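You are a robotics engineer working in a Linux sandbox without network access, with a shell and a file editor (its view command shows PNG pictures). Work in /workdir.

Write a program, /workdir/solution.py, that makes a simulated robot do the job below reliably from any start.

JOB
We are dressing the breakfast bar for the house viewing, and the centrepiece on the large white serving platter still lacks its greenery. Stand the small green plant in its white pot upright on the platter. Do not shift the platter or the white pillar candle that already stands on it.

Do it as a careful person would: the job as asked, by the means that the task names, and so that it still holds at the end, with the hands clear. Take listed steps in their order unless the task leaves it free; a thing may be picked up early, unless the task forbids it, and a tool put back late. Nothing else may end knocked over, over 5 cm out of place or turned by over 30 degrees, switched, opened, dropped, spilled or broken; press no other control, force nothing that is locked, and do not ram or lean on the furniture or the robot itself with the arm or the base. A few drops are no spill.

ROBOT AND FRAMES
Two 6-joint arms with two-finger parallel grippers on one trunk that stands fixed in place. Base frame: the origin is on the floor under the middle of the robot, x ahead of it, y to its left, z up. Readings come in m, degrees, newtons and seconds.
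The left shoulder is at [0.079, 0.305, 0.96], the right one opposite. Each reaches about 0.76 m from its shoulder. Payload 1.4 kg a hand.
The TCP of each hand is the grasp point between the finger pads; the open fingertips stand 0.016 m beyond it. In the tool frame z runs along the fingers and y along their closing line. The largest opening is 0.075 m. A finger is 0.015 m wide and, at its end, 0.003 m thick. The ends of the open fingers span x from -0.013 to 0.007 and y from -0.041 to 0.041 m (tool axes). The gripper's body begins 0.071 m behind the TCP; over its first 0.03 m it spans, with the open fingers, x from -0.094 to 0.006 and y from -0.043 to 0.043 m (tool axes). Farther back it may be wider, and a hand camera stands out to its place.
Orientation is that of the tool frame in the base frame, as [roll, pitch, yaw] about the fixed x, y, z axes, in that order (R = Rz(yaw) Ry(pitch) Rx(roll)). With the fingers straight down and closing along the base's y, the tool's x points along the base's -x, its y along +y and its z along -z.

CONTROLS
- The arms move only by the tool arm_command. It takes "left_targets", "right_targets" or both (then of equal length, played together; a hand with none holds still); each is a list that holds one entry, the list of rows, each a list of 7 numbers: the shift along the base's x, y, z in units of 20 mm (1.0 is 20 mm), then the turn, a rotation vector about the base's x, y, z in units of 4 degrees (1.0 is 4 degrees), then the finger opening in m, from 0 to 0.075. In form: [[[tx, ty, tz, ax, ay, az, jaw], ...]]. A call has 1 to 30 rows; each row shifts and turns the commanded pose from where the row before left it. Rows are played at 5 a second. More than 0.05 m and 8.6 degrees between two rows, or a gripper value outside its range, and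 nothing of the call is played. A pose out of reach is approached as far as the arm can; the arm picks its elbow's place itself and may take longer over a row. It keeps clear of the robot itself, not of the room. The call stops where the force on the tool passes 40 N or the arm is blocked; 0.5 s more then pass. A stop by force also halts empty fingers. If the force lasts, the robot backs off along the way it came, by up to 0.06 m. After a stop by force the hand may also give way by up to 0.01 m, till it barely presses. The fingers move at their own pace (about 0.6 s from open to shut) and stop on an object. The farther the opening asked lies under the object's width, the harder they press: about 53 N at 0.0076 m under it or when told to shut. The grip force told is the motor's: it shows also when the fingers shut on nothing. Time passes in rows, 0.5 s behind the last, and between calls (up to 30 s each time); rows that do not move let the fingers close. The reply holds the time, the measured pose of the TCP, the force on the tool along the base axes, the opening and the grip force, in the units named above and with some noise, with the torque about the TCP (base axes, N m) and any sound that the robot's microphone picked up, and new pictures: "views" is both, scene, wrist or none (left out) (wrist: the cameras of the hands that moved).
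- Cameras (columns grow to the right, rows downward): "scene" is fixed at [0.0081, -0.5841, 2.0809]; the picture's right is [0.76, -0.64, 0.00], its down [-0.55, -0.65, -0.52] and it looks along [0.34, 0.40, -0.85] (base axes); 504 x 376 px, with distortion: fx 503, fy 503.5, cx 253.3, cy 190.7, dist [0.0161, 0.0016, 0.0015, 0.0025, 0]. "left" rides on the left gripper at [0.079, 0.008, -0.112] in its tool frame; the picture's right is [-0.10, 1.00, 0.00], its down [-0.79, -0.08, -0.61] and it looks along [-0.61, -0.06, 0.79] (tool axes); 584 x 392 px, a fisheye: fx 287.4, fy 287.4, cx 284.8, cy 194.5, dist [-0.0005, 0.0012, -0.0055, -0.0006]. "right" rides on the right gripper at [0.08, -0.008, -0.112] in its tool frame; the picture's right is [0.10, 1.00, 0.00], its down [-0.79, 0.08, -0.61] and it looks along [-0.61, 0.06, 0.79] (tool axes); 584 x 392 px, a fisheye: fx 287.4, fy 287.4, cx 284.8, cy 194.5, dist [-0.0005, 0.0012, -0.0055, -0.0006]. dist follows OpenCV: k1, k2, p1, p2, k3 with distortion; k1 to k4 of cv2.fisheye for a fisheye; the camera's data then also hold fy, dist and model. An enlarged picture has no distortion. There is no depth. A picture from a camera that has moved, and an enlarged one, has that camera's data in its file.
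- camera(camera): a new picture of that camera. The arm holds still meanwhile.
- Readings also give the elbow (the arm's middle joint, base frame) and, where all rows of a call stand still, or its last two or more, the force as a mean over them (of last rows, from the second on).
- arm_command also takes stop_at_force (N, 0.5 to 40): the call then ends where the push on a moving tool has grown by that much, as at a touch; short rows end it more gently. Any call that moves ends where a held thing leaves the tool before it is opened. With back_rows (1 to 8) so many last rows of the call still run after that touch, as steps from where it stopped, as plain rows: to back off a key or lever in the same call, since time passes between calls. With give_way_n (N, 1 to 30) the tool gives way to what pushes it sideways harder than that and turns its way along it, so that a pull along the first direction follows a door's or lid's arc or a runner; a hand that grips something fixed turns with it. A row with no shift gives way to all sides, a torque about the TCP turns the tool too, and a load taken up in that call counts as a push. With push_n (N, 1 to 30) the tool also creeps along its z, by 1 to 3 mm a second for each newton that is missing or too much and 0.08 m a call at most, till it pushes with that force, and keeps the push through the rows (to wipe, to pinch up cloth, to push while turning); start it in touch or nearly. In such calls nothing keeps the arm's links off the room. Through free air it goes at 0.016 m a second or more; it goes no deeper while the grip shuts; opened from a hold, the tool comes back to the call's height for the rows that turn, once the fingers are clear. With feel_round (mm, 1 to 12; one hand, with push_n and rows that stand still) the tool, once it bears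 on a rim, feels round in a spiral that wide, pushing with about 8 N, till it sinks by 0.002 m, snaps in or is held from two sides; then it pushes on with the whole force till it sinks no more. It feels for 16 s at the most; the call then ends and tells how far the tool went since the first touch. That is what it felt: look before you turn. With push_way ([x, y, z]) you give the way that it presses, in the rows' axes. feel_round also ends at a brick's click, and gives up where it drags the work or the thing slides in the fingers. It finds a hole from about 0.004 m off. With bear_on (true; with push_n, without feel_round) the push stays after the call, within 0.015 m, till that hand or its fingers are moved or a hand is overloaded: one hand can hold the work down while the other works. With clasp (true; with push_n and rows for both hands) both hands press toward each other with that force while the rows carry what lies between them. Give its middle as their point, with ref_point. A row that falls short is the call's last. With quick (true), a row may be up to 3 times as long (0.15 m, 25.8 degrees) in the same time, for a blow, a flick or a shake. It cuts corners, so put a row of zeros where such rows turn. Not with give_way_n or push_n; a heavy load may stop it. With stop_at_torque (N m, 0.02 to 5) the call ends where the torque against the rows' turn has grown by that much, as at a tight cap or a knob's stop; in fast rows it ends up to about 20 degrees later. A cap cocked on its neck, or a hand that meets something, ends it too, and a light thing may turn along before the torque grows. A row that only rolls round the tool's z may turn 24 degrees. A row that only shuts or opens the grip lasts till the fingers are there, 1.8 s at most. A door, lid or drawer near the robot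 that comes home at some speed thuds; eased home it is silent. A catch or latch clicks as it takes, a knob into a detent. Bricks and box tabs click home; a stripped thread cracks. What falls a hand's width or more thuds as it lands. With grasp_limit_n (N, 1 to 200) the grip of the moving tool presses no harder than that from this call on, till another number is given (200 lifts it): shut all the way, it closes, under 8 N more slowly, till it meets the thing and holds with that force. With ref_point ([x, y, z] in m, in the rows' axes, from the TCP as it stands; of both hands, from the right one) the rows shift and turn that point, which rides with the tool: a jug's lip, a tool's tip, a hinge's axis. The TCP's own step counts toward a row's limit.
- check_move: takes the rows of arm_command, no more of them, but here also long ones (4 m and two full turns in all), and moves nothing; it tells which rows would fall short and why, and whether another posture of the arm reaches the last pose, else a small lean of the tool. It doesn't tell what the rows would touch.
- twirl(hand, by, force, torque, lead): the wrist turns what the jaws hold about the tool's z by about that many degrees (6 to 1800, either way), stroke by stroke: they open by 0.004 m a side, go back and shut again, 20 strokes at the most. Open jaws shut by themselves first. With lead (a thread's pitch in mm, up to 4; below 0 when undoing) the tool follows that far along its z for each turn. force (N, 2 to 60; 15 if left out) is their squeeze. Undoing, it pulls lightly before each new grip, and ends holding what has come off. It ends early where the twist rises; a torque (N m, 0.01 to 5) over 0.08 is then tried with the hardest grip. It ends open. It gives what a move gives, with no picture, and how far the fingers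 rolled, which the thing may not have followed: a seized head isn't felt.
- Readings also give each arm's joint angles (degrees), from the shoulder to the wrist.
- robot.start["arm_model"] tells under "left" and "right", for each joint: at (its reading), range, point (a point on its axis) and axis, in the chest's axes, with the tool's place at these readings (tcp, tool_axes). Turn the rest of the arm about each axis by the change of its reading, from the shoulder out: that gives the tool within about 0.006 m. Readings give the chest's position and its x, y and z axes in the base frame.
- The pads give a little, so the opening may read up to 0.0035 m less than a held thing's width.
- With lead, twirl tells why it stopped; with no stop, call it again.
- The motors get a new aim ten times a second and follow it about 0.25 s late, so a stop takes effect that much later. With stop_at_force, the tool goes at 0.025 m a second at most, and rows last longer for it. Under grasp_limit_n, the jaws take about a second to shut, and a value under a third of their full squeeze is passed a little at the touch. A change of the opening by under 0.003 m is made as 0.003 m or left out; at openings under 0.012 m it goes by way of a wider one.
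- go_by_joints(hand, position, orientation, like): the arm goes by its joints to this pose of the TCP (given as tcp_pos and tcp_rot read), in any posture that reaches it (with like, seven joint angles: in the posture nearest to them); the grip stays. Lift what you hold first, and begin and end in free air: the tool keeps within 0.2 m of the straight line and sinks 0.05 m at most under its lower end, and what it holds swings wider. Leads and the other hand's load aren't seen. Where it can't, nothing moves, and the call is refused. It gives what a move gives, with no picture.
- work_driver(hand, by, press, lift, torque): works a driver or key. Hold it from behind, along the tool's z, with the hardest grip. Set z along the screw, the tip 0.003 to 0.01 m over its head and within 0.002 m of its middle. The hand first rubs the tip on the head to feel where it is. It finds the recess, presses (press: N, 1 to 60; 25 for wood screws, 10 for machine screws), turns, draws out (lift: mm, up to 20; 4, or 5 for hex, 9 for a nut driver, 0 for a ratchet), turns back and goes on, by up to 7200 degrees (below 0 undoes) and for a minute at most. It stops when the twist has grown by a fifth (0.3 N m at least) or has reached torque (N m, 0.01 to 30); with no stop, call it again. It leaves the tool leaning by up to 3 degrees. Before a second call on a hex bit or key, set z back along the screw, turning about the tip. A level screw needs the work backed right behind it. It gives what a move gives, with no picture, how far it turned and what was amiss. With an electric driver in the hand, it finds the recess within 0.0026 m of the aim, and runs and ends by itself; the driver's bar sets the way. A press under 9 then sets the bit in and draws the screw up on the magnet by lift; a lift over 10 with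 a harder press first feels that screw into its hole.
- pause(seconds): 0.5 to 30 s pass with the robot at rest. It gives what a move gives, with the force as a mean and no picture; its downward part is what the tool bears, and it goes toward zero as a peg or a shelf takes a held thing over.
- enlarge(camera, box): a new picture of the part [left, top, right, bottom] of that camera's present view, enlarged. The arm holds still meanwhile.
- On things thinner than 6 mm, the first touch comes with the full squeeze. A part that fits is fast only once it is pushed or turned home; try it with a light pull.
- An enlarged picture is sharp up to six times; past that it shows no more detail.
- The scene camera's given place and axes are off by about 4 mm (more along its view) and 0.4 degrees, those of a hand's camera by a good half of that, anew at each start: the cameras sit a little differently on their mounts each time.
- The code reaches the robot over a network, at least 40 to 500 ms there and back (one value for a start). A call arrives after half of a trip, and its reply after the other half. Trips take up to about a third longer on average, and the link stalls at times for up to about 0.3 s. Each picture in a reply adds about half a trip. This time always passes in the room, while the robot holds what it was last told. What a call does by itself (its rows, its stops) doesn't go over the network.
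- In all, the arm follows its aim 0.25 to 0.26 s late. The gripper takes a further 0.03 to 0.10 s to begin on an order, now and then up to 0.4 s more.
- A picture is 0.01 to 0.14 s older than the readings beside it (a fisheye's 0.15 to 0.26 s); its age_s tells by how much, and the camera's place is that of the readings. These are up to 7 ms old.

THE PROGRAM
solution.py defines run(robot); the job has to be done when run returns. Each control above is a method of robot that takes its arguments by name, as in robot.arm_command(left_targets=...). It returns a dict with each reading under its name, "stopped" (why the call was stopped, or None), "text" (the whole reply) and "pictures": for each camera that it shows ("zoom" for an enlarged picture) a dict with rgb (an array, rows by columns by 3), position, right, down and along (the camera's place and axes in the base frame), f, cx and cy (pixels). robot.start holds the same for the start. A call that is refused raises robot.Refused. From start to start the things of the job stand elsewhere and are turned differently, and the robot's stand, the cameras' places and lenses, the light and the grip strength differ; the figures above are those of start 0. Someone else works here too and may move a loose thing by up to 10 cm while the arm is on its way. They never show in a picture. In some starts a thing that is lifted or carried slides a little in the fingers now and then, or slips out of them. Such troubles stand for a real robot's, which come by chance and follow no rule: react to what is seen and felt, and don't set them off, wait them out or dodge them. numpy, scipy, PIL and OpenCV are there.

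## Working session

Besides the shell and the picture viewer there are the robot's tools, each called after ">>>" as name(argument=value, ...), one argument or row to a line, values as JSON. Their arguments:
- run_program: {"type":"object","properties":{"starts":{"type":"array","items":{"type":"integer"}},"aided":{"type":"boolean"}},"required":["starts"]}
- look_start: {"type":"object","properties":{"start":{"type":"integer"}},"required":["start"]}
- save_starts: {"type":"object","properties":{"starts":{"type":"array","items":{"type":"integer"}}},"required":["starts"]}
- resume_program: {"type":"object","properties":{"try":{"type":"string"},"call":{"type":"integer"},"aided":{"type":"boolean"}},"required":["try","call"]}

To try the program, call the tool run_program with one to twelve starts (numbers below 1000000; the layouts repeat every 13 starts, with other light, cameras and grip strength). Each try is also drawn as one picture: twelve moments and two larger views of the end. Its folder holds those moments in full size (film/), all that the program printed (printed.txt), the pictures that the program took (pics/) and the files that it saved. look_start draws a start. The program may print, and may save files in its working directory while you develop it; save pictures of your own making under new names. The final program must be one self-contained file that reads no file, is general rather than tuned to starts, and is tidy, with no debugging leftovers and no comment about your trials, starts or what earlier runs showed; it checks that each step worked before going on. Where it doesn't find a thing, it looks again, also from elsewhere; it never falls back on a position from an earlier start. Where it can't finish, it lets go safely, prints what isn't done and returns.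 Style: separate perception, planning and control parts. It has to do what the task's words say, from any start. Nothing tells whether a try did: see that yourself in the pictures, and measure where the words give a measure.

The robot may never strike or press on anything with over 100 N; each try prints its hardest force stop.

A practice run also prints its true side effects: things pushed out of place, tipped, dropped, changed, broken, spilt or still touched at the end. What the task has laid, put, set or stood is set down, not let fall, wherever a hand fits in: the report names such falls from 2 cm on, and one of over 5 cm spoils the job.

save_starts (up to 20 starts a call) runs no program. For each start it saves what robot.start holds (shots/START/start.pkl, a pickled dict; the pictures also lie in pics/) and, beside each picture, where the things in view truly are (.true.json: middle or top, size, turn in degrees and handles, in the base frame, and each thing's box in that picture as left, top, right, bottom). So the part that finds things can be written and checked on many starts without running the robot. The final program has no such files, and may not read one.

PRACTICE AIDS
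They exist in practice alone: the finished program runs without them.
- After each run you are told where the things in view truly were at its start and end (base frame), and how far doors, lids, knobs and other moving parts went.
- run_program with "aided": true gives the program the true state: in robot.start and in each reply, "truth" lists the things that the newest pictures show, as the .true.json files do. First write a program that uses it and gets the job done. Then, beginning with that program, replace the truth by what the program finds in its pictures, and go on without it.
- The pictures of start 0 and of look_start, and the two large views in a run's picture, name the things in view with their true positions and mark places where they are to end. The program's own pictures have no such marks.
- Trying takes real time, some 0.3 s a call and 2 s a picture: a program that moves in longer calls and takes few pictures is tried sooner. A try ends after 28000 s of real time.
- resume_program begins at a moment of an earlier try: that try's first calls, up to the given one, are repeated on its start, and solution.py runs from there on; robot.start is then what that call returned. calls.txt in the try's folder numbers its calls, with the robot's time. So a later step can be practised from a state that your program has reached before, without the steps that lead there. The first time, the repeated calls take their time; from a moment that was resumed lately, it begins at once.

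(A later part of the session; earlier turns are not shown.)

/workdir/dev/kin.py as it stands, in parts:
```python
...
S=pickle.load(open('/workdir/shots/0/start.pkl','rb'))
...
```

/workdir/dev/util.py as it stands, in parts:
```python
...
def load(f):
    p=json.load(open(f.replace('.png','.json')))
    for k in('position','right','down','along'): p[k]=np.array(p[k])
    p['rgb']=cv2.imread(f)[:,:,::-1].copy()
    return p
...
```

```bash
cd /workdir; ls; ls dev runs; cat dev/base.py; cat dev/kin.py
```

```text
dev
pics
runs
shots
solution.py
start0
dev:
base.py
exp1.py
exp2.py
exp3.py
exp4.py
exp5.py
kin.py
m0.png
m1.png
meas.py
meas2.py
mont.py
ortho.py
potfit.py
t.png
t2.png
t_fit.py
t_held.py
tile.py
util.py

runs:
002_start10
002_start3
003_start10
003_start3
004_start10
004_start3
005_start10
006_start1
006_start13
007_start11
007_start17
007_start5
007_start7
008_start11
import numpy as np, cv2
from scipy.spatial.transform import Rotation as Rot
def toolR(pitch,head):
    p,h=np.radians(pitch),np.radians(head)
    z=np.array([np.cos(p)*np.cos(h),np.cos(p)*np.sin(h),-np.sin(p)]); y=np.array([-np.sin(h),np.cos(h),0])
    return np.stack([np.cross(y,z),y,z],1)
def sproj(p,P):
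    d=np.asarray(P,float)-p['position']
    return p['cx']+p['f']*d@p['right']/(d@p['along']), p['cy']+p['f']*d@p['down']/(d@p['along'])
class Arm:
    def __init__(s,robot,hand):
        s.r=robot; s.h=hand; s.read(robot.start); s.cp=s.p.copy(); s.cR=s.R.copy(); s.jaw=0.075
    def read(s,r):
        s.last=r; s.p=np.array(r[s.h+'_tcp_pos']); s.R=Rot.from_euler('xyz',r[s.h+'_tcp_rot'],degrees=True).as_matrix()
    def move(s,p=None,R=None,jaw=None,step=0.025,astep=6,hold=1,tag='',**kw):
        still=p is None and R is None
        p=s.cp if p is None else np.array(p,float); R=s.cR if R is None else R
        if jaw is not None: s.jaw=jaw
        d=p-s.p; w=Rot.from_matrix(R@s.R.T).as_rotvec(degrees=True)
        if still: d=d*0; w=w*0
        n=int(min(30-hold,max(1,np.ceil(np.linalg.norm(d)/step),np.ceil(np.linalg.norm(w)/astep))))
        rows=[[*(d/n/0.02),*(w/n/4),s.jaw]]*n+[[0]*6+[s.jaw]]*hold
        rows=[[float(x) for x in r] for r in rows]
        r=s.r.arm_command(**{s.h+'_targets':[rows]},**kw); s.read(r); s.cp=p; s.cR=R
        print(tag,'t',r['clock'],'cmd',p.round(4),'err mm',((s.p-p)*1000).round(1),'rot',Rot.from_matrix(s.R@R.T).as_rotvec(degrees=True).round(1),'F',r[s.h+'_force'],'gap',r[s.h+'_finger_gap'],r[s.h+'_grasp_force'],'q',r[s.h+'_joint angles'],'STOP',r['stopped'])
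        if r['stopped']: s.cp=s.p.copy(); s.cR=s.R.copy()
        return r
def zoom(robot,P,h=45):
    p=robot.start['pictures']['scene']; u,v=sproj(p,P)
    return robot.enlarge(camera='scene',box=[int(max(0,u-h*1.34)),int(max(0,v-h)),int(min(504,u+h*1.34)),int(min(376,v+h))])
def thing(r,name):
    for t in r.get('truth',[]):
        if name in t['name']: return t

def rel(a,r,tag=''):
    t=thing(r,'plant')
    if t is None: print('  no plant'); return
    z=a.R[:,2].copy(); f=np.cross(a.R[:,1],[0,0,1]); f/=np.linalg.norm(f); l=np.cross([0,0,1],f); d=np.array(t['centre'])-a.p
    print('   REL',tag,'fwd %.1f lat %.1f tcpz %.1f'%(d@f*1000,d@l*1000,(a.p[2]-.9)*1000),t['centre'],'yaw',t['yaw'],'tilt',t['tilt'])
def wproj(p,P):
    d=np.asarray(P,float)-p['position']; x,y,z=d@p['right'],d@p['down'],d@p['along']
    r=np.hypot(x,y); t=np.arctan2(r,z)
    return p['cx']+p['f']*t*x/r,p['cy']+p['f']*t*y/r
def wzoom(robot,hand,r,P,size=0.08):
    p=r['pictures'][hand]; u,v=wproj(p,P); h=p['f']*size/np.linalg.norm(P-p['position'])
    return robot.enlarge(camera=hand,box=[int(max(0,u-h*1.49)),int(max(0,v-h)),int(min(584,u+h*1.49)),int(min(392,v+h))])
import pickle,numpy as np
from scipy.spatial.transform import Rotation as Rot
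S=pickle.load(open('/workdir/shots/0/start.pkl','rb'))
def rodr(a,t):
    K=np.array([[0,-a[2],a[1]],[a[2],0,-a[0]],[-a[1],a[0],0]]); return np.eye(3)+np.sin(t)*K+(1-np.cos(t))*K@K
class Kin:
    def __init__(s,start,hand):
        m=start['arm_model'][hand]; k=[0,1,3,4,5,6]; c=np.array(start['chest position'])
        s.q0=np.radians(m['at'])[k]; s.lim=np.radians(m['range'])[k]; s.pt=np.array(m['point'])[k]+c
        s.ax=np.array(m['axis'])[k]; s.ax/=np.linalg.norm(s.ax,axis=1)[:,None]
        s.p0=np.array(m['tcp'])+c; s.R0=np.array(m['tool_axes']).T
    def fk(s,q):
        R=np.eye(3); t=np.zeros(3); pts=[]; axs=[]
        for i in range(6):
            pts.append(R@s.pt[i]+t); axs.append(R@s.ax[i])
            Q=rodr(s.ax[i],q[i]-s.q0[i]); t=t+R@(s.pt[i]-Q@s.pt[i]); R=R@Q
        return R@s.p0+t,R@s.R0,np.array(pts),np.array(axs)
    def ik(s,p,R,q,n=60):
        q=q.copy()
        for _ in range(n):
            P,Q,pts,axs=s.fk(q); e=np.r_[p-P,0.2*Rot.from_matrix(R@Q.T).as_rotvec()]
            if np.linalg.norm(e)<2e-4: return q
            J=np.vstack([np.cross(axs,P-pts).T,0.2*axs.T])
            d=J.T@np.linalg.solve(J@J.T+1e-4*np.eye(6),e); d*=min(1,0.4/np.abs(d).max())
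            q=np.clip(q+d,s.lim[:,0]+[0,0,.3,0,0,0],s.lim[:,1])
        return None
def toolR(pitch,head):
    p,h=np.radians(pitch),np.radians(head)
    z=np.array([np.cos(p)*np.cos(h),np.cos(p)*np.sin(h),-np.sin(p)]); y=np.array([-np.sin(h),np.cos(h),0])
    return np.stack([np.cross(y,z),y,z],1)
def flipR(phi,head): return toolR(180-phi,head+180)
LAY=[((0.641,0.074),(0.57,-0.17)),((0.669,0.183),(0.57,-0.07)),((0.42,0.138),(0.52,-0.12)),((0.443,0.053),(0.57,-0.22)),((0.488,0.301),(0.57,-0.07)),((0.479,0.115),(0.57,-0.17)),((0.548,0.048),(0.52,-0.22)),((0.547,0.161),(0.57,-0.17)),((0.481,0.025),(0.57,-0.22)),((0.472,0.019),(0.57,-0.27)),((0.433,0.135),(0.57,-0.12)),((0.515,0.202),(0.57,-0.17)),((0.542,0.068),(0.57,-0.27))]
if __name__=='__main__':
    K={h:Kin(S,h) for h in('left','right')}
    def feas(h,xy,phi):
        k=K[h]; o=[]
        for hd in range(-180,180,5):
            R=flipR(phi,hd); p=np.array([*xy,0.935])
            for j7 in(-1.6,1.6):
                q=k.q0.copy(); q[0]=np.arctan2(p[1]-k.pt[0][1],p[0]-k.pt[0][0])*k.ax[0][2]; q[5]=j7; q[1]=.5;q[2]=1.5;q[3]=.5
                q=k.ik(p,R,q,30)
                if q is not None: o.append(hd); break
        rs=[]
        for x in o:
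            if rs and rs[-1][1]==x-5: rs[-1][1]=x
            else: rs.append([x,x])
        return rs
    for i,(P,C) in enumerate(LAY):
        for h in K: print(i,h,'pick',feas(h,P,47),'place',feas(h,(C[0],C[1]+.055),47))
```

```bash
cd /workdir; cat dev/util.py; cat dev/potfit.py; cat dev/exp5.py; cat dev/tile.py
```

```text
import json,numpy as np,cv2
def load(f):
    p=json.load(open(f.replace('.png','.json')))
    for k in('position','right','down','along'): p[k]=np.array(p[k])
    p['rgb']=cv2.imread(f)[:,:,::-1].copy()
    return p
def proj(p,P):
    P=np.asarray(P,float); d=P-p['position']
    x,y,z=d@p['right'],d@p['down'],d@p['along']
    k=p.get('dist')
    if p.get('model')=='fisheye':
        r=np.hypot(x,y)+1e-12; t=np.arctan2(r,z); t2=t*t
        td=t*(1+t2*(k[0]+t2*(k[1]+t2*(k[2]+t2*k[3])))); a,b=x/r*td,y/r*td
    else:
        a,b=x/z,y/z
        if k is not None:
            r2=a*a+b*b; g=1+r2*(k[0]+r2*(k[1]+r2*k[4]))
            a,b=a*g+2*k[2]*a*b+k[3]*(r2+2*a*a), b*g+k[2]*(r2+2*b*b)+2*k[3]*a*b
    return np.stack([p['cx']+p['f']*a,p['cy']+p.get('fy',p['f'])*b],-1)
def circ(c,r,n=72):
    a=np.linspace(0,2*np.pi,n,endpoint=False)
    return np.array(c)+r*np.stack([np.cos(a),np.sin(a),0*a],-1)
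def ray(p,u,v):
    a=(u-p['cx'])/p['f']; b=(v-p['cy'])/p.get('fy',p['f'])
    if p.get('model')=='fisheye':
        t=np.hypot(a,b); d=np.sin(t)/t*(a*p['right']+b*p['down'])+np.cos(t)*p['along']
    else: d=a*p['right']+b*p['down']+p['along']
    return d/np.linalg.norm(d)
def hit(p,u,v,z):
    d=ray(p,u,v); return p['position']+d*(z-p['position'][2])/d[2]
import numpy as np, cv2
from scipy.optimize import least_squares
from scipy.ndimage import map_coordinates
PROF=dict(r0=.0195,r1=.0215,z1=.003,r2=.0271,z2=.058,rl=.029,zt=.0655)
def project(p,P):
    P=np.asarray(P,float); d=P-p['position']
    x,y,z=d@p['right'],d@p['down'],d@p['along']
    k=p.get('dist')
    if p.get('model')=='fisheye':
        r=np.hypot(x,y)+1e-12; t=np.arctan2(r,z); t2=t*t
        td=t*(1+t2*(k[0]+t2*(k[1]+t2*(k[2]+t2*k[3])))); a,b=x/r*td,y/r*td
    else:
        a,b=x/z,y/z
        if k is not None:
            r2=a*a+b*b; g=1+r2*(k[0]+r2*(k[1]+r2*k[4]))
            a,b=a*g+2*k[2]*a*b+k[3]*(r2+2*a*a), b*g+k[2]*(r2+2*b*b)+2*k[3]*a*b
    return np.stack([p['cx']+p['f']*a,p['cy']+p.get('fy',p['f'])*b],-1)
def unit(v): return v/np.linalg.norm(v,axis=-1,keepdims=True)
def outline(eye,foot,axis,g=PROF):
    """points and tangents of the pot's visible edges"""
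    v=eye-foot; zc=v@axis; e1=v-zc*axis; rho=np.linalg.norm(e1); e1=e1/rho; e2=np.cross(axis,e1)
    def pt(r,z,a): return foot+np.outer(r*np.cos(a),e1)+np.outer(r*np.sin(a),e2)+np.outer(z+0*a,axis)
    k=(g['r2']-g['r1'])/(g['z2']-g['z1']); ac=np.arccos(np.clip((g['r1']+k*(zc-g['z1']))/rho,-1,1)); al=np.arccos(g['rl']/rho)
    P=[];T=[];K=[]
    for s in(-1,1):
        z=np.linspace(.005,.054,20); r=g['r1']+k*(z-g['z1']); a=np.full(20,s*ac)
        P.append(pt(r,z,a)); T.append(pt(r+k*1e-3*s,z+1e-3*s,a)); K+=[0]*20
        z=np.linspace(g['z2']+.0015,g['zt']-.0015,3); a=np.full(3,s*al); r=np.full(3,g['rl'])
        P.append(pt(r,z,a)); T.append(pt(r,z+1e-3*s,a)); K+=[1]*3
    a=np.linspace(-1.05,1.05,16); o=np.ones(16)
    P.append(pt(o*g['r0'],0,a)); T.append(pt(o*g['r0'],0,a+.05)); K+=[2]*16
    P.append(pt(o*g['rl'],g['zt'],a)); T.append(pt(o*g['rl'],g['zt'],a-.05)); K+=[3]*16
    P.append(pt(o*g['rl'],g['z2'],a)); T.append(pt(o*g['rl'],g['z2'],a-.05)); K+=[4]*16
    return np.vstack(P),np.vstack(T),np.array(K)
def features(rgb,blur):
    f=np.log(cv2.GaussianBlur(rgb.astype(np.float32),(0,0),blur)+12)
    return np.dstack([f.mean(2),2.0*(f[...,0]-f[...,2]),2.0*(f[...,0]-f[...,1])])
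def sample(F,uv):
    uv=uv.astype(np.float32); s=uv.shape[:-1]; uv=uv.reshape(-1,s[-1],2)
    return cv2.remap(F,uv[...,0],uv[...,1],cv2.INTER_LINEAR,borderMode=cv2.BORDER_REPLICATE).reshape(*s,-1)
def ax(x): return unit(np.array([x[3],x[4],1.0]))
def coarse(p,foot,axis,lat,vert,rng,step=.0015):
    eye=p['position']; v=foot+.03*axis-eye; D=np.linalg.norm(v); v/=D; l=unit(np.cross(axis,v)); u=np.cross(v,l)
    px=p['f']/D; F=features(p['rgb'],max(.8,px*step*.6)); d=max(1.2,px*step)
    best=[]
    for dr in rng:
        f0=foot+dr*v; P,T,K=outline(eye,f0,axis)
        uv=project(p,P); t=unit(project(p,T)-uv); n=np.stack([t[:,1],-t[:,0]],1)
        A,B=np.meshgrid(np.arange(-lat,lat+1e-6,step),np.arange(-vert,vert+1e-6,step)); off=A.reshape(-1,1)*l+B.reshape(-1,1)*u
        m=K<4
        U=project(p,P[m][None]+off[:,None]); n=n[m]; t=t[m]
        gn=np.linalg.norm(sample(F,U+d*n)-sample(F,U-d*n),axis=-1); gt=np.linalg.norm(sample(F,U+d*t)-sample(F,U-d*t),axis=-1)
        e=np.clip(gn-gt,0,None); sc=(e/(e+.15)).mean(1)
        i=sc.argmax(); best.append((sc[i],f0+off[i]))
    return max(best,key=lambda b:b[0])
def edges(p,F,x,reach,g=PROF):
    P,T,K=outline(p['position'],x[:3],ax(x),g); uv=project(p,P); t=unit(project(p,T)-uv); n=np.stack([t[:,1],-t[:,0]],1)
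    s=np.arange(-reach-.5,reach+.51,.25)
    pr=sum(sample(F,uv[:,None]+s[None,:,None]*n[:,None]+k*t[:,None]) for k in(-1.5,0,1.5))/3
    gr=np.linalg.norm(pr[:,4:]-pr[:,:-4],axis=-1); s=s[2:-2]
    i=(gr*np.exp(-.5*(s/(.7*reach))**2)).argmax(1); w=gr[np.arange(len(i)),i]
    return uv+s[i][:,None]*n,n,w/(w+.04),K
def refine(p,x,prior=(.1,.1),g=PROF,reaches=(.003,.002,.0012,.0012)):
    F=features(p['rgb'],.8); x0=x.copy(); px=p['f']/np.linalg.norm(x[:3]-p['position'])
    for reach in reaches:
        q,n,w,K=edges(p,F,x,max(2,reach*px),g)
        res=lambda y:((project(p,outline(p['position'],y[:3],ax(y),g)[0])-q)*n).sum(1)
        x=least_squares(lambda y:np.r_[w*res(y),(y[3:]-x0[3:])/prior*.5],x,loss='cauchy',f_scale=.5,x_scale=[1e-3]*3+[.02]*2).x
    r=res(x)
    return x,float(np.mean((np.abs(r)<1)&(w>.4))),(q,n,w,K,r)
def draw(p,x,sc=2,half=.06,g=PROF):
    P,T,K=outline(p['position'],x[:3],ax(x),g); uv=project(p,P)
    c=project(p,x[:3]+.045*ax(x)); h=p['f']*half/np.linalg.norm(x[:3]-p['position']); k=200/h
    M=np.array([[k,0,200-k*c[0]],[0,k,200-k*c[1]]]); im=cv2.warpAffine(np.ascontiguousarray(p['rgb'][:,:,::-1]),M,(400,400),flags=cv2.INTER_CUBIC)
    for a in uv@M[:,:2].T+M[:,2]: cv2.circle(im,(int(round(a[0])),int(round(a[1]))),1,(0,0,255),-1)
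    return im
def run(robot):
    s=robot.start
    a=Arm(robot,'left'); P=np.array([0.515,0.202,0.955]); B=np.array([0.06,0.3])
    h=np.degrees(np.arctan2(P[1]-B[1],P[0]-B[0])); f=np.array([np.cos(np.radians(h)),np.sin(np.radians(h)),0]); G=np.array([P[0],P[1],0.9])
    r=robot.camera(camera='scene'); print(a.p,thing(r,'plant'))
    for z in np.linspace(0.13,0.085,5):
        r=a.move(G-0.10*f+[0,0,z],toolR(38,h),tag='above',views='scene',hold=0); print(thing(r,'plant'))
import sys,numpy as np,cv2
out=sys.argv[1]; n=int(sys.argv[2]); fs=sys.argv[3:]
ims=[cv2.imread(f) for f in fs]
H=max(i.shape[0] for i in ims); W=max(i.shape[1] for i in ims)
o=[]
for f,i in zip(fs,ims):
    c=np.zeros((H,W,3),np.uint8); c[:i.shape[0],:i.shape[1]]=i
    cv2.putText(c,'/'.join(f.replace('/pics','').split('/')[-2:]),(5,14),0,0.45,(0,255,255),1); o.append(c)
while len(o)%n: o.append(o[0]*0)
cv2.imwrite(out,np.vstack([np.hstack(o[i:i+n]) for i in range(0,len(o),n)]))
```

View /workdir/start0/pics/000_scene.png

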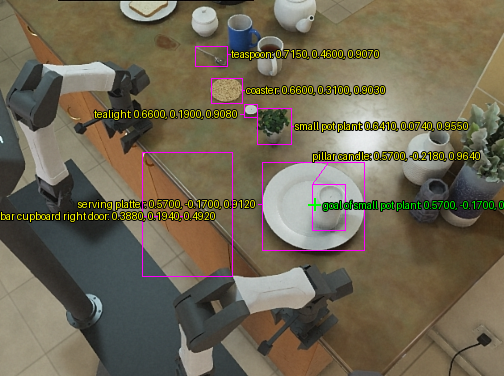

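```bash
cd /workdir; ls runs/007_start5/pics | head -50; ls runs/005_start10/pics runs/005_start10/film; cat dev/exp4.py; python3 dev/tile.py dev/t.png 3 $(ls runs/007_start5/pics/*zoom.png | head -9)
```

```text
000_left.json
000_left.png
000_right.json
000_right.png
000_scene.json
000_scene.png
003_left.json
003_left.png
005_zoom.json
005_zoom.png
006_left.json
006_left.png
007_zoom.json
007_zoom.png
008_left.json
008_left.png
009_zoom.json
009_zoom.png
010_left.json
010_left.png
012_zoom.json
012_zoom.png
013_left.json
013_left.png
014_zoom.json
014_zoom.png
015_left.json
015_left.png
016_zoom.json
016_zoom.png
017_left.json
017_left.png
019_zoom.json
019_zoom.png
020_left.json
020_left.png
021_zoom.json
021_zoom.png
022_left.json
022_left.png
023_zoom.json
023_zoom.png
runs/005_start10/film:
00_0s.png
01_5s.png
02_5s.png
03_13s.png
04_18s.png
05_18s.png
06_24s.png
07_24s.png
08_30s.png
09_37s.png
10_37s.png
11_42s.png

runs/005_start10/pics:
000_left.json
000_left.png
000_right.json
000_right.png
000_scene.json
000_scene.png
004_left.json
004_left.png
005_left.json
005_left.png
007_left.json
007_left.png
008_left.json
008_left.png
009_left.json
009_left.png
011_zoom.json
011_zoom.png
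012_left.json
012_left.png
013_left.json
013_left.png
015_left.json
015_left.png
016_left.json
016_left.png
017_zoom.json
017_zoom.png
020_left.json
020_left.png
022_zoom.json
022_zoom.png
023_left.json
023_left.png
025_left.json
025_left.png
026_left.json
026_left.png
def run(robot):
    s=robot.start
    P=np.array(thing(s,'plant')['centre']); C=np.array(thing(s,'platter')['centre'])
    hand='left'
    a=Arm(robot,hand); B=np.array([0.06,0.3 if hand=='left' else -0.3])
    h0=np.degrees(np.arctan2(P[1]-B[1],P[0]-B[0]))
    a.move([a.p[0]-0.02,a.p[1],1.0],tag='up')
    first=True
    for dh in(0,15,30,45,30,0,-15,-30,-45):
        h=h0+dh; f=np.array([np.cos(np.radians(h)),np.sin(np.radians(h)),0])
        G=np.array([P[0],P[1],0.9])
        if first: r=a.move(G-0.11*f+[0,0,0.14],toolR(38,h),tag='above'); first=False
        r=a.move(G-0.10*f+[0,0,0.085],toolR(38,h),tag='above',views='wrist',hold=2)
        P=np.array(thing(r,'plant')['centre']); wzoom(robot,hand,r,P,0.065); print('POSE',thing(r,'plant'))
```

View /workdir/dev/t.png

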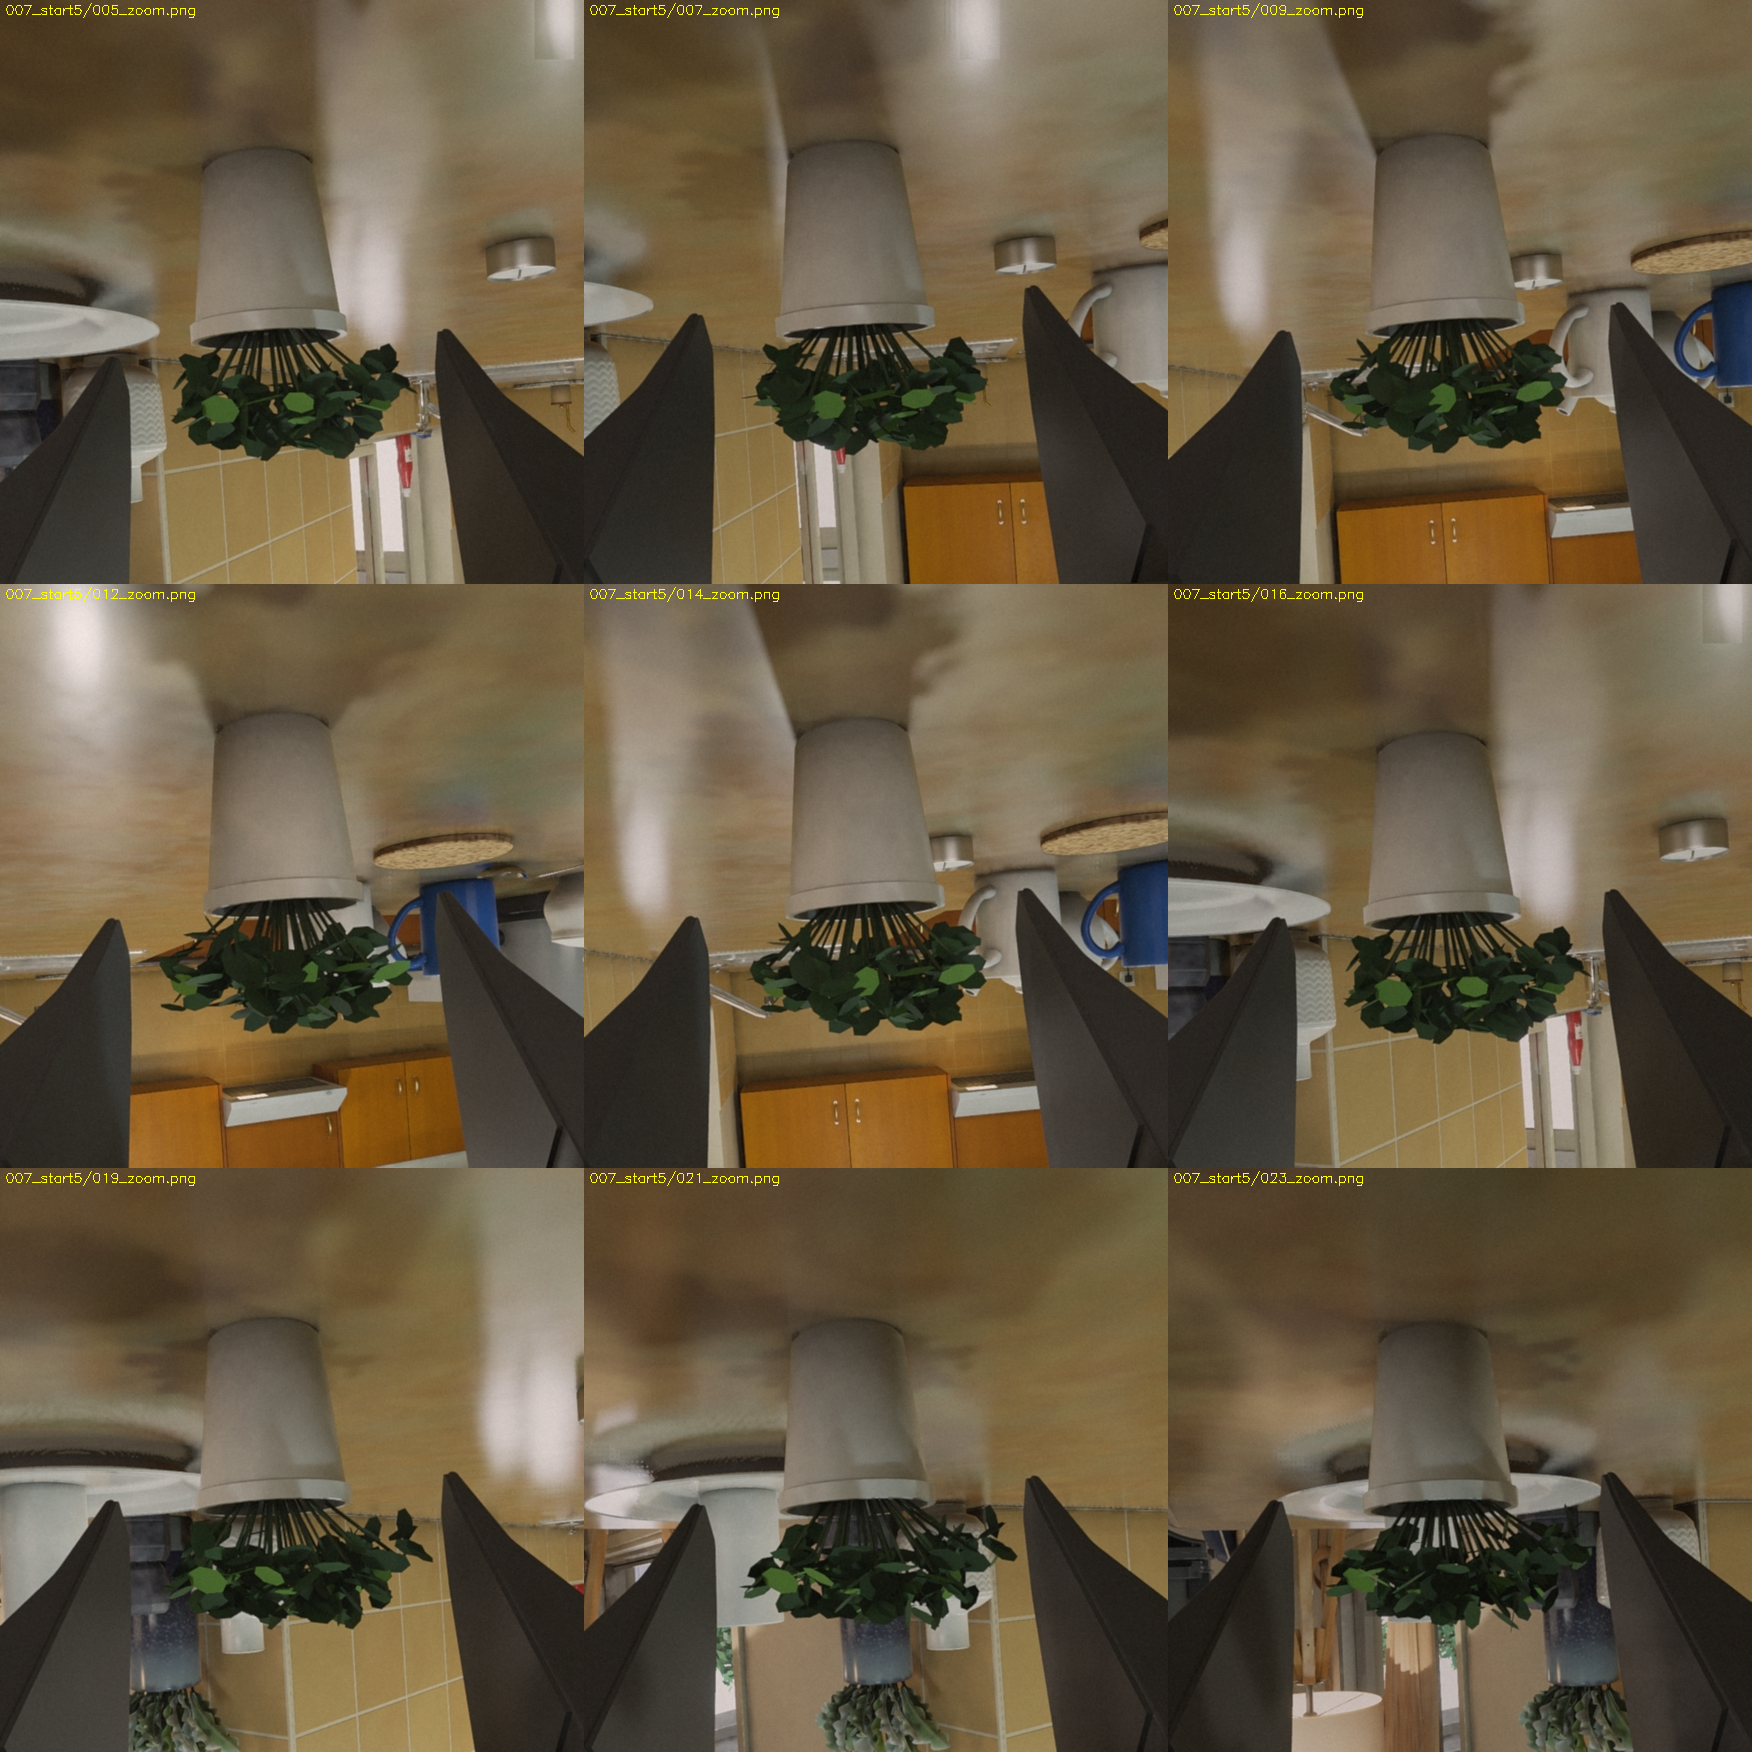

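```bash
cd /workdir; cat > dev/t1.py <<'E'
from kin import *
np.set_printoptions(precision=4,suppress=True)
m=S['arm_model']
for k,v in m['left'].items(): print(k,np.array(v))
print({k:v for k,v in m.items() if k not in('left','right')})
for i in range(20):
    s=pickle.load(open(f'/workdir/shots/{i}/start.pkl','rb'))
    print(i,s['chest position'],np.array(s['arm_model']['left']['point'])[0],np.array(s['arm_model']['right']['point'])[0],s['left_tcp_pos'])
E
python3 dev/t1.py
```

```text
at [-15.38   7.23   0.   119.04  53.09  89.74 -16.08]
range [[-148.  173.]
 [ -88.  118.]
 [   0.    0.]
 [   2.  175.]
 [ -88.   88.]
 [   2.  178.]
 [-118.  118.]]
point [[ 0.06    0.3    -0.0409]
 [ 0.0793  0.3053  0.    ]
 [ 0.0793  0.3053  0.    ]
 [ 0.1113  0.3141  0.2619]
 [ 0.336   0.3759  0.1653]
 [ 0.3749  0.3866  0.0918]
 [ 0.3372  0.3761  0.056 ]]
axis [[ 0.      0.     -1.    ]
 [-0.2653  0.9642  0.    ]
 [ 0.      0.      0.    ]
 [-0.2653  0.9642  0.    ]
 [-0.2653  0.9642  0.    ]
 [ 0.9641  0.2653  0.0112]
 [-0.012   0.0014  0.9999]]
slides [False False False False False False False]
tcp [ 0.2948  0.3765 -0.0755]
tool_axes [[-0.9999  0.0121 -0.012 ]
 [ 0.0121  0.9999 -0.0013]
 [ 0.012  -0.0014 -0.9999]]
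{}
0 [0.0001, -0.0, 0.9601] [ 0.06    0.3    -0.0409] [ 0.06   -0.3    -0.0409] [0.2949, 0.3764, 0.8845]
1 [0.0, -0.0002, 0.9599] [ 0.06    0.3    -0.0409] [ 0.06   -0.3    -0.0409] [0.293, 0.3787, 0.8847]
2 [-0.0, -0.0, 0.96] [ 0.06    0.3    -0.0409] [ 0.06   -0.3    -0.0409] [0.3064, 0.3022, 1.0329]
3 [-0.0001, 0.0002, 0.96] [ 0.06    0.3    -0.0409] [ 0.06   -0.3    -0.0409] [0.2935, 0.3775, 0.8846]
4 [0.0001, -0.0002, 0.96] [ 0.06    0.3    -0.0409] [ 0.06   -0.3    -0.0409] [0.272, 0.576, 0.8877]
5 [-0.0001, -0.0001, 0.9601] [ 0.06    0.3    -0.0409] [ 0.06   -0.3    -0.0409] [0.2925, 0.3779, 0.8848]
6 [-0.0002, -0.0, 0.9601] [ 0.06    0.3    -0.0409] [ 0.06   -0.3    -0.0409] [0.2993, 0.2456, 1.0335]
7 [0.0, 0.0001, 0.96] [ 0.06    0.3    -0.0409] [ 0.06   -0.3    -0.0409] [0.298, 0.2467, 0.8892]
8 [-0.0, -0.0, 0.96] [ 0.06    0.3    -0.0409] [ 0.06   -0.3    -0.0409] [0.2929, 0.3768, 0.8844]
9 [0.0001, 0.0, 0.9599] [ 0.06    0.3    -0.0409] [ 0.06   -0.3    -0.0409] [0.2941, 0.3786, 0.885]
10 [-0.0, 0.0001, 0.9599] [ 0.06    0.3    -0.0409] [ 0.06   -0.3    -0.0409] [0.2923, 0.3762, 0.8844]
11 [-0.0002, 0.0002, 0.96] [ 0.06    0.3    -0.0409] [ 0.06   -0.3    -0.0409] [0.2927, 0.3781, 0.8853]
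12 [0.0, -0.0001, 0.96] [ 0.06    0.3    -0.0409] [ 0.06   -0.3    -0.0409] [0.2924, 0.3774, 0.8842]
13 [-0.0001, -0.0001, 0.96] [ 0.06    0.3    -0.0409] [ 0.06   -0.3    -0.0409] [0.2941, 0.3779, 0.8845]
14 [0.0, 0.0001, 0.9598] [ 0.06    0.3    -0.0409] [ 0.06   -0.3    -0.0409] [0.2928, 0.3787, 0.8844]
15 [-0.0, -0.0001, 0.96] [ 0.06    0.3    -0.0409] [ 0.06   -0.3    -0.0409] [0.3065, 0.3025, 1.033]
16 [-0.0001, 0.0001, 0.9598] [ 0.06    0.3    -0.0409] [ 0.06   -0.3    -0.0409] [0.2937, 0.3781, 0.8847]
17 [-0.0001, -0.0001, 0.96] [ 0.06    0.3    -0.0409] [ 0.06   -0.3    -0.0409] [0.2727, 0.5741, 0.8888]
18 [0.0001, 0.0, 0.96] [ 0.06    0.3    -0.0409] [ 0.06   -0.3    -0.0409] [0.2935, 0.376, 0.8848]
19 [0.0001, -0.0001, 0.9599] [ 0.06    0.3    -0.0409] [ 0.06   -0.3    -0.0409] [0.3062, 0.3005, 1.0337]
```

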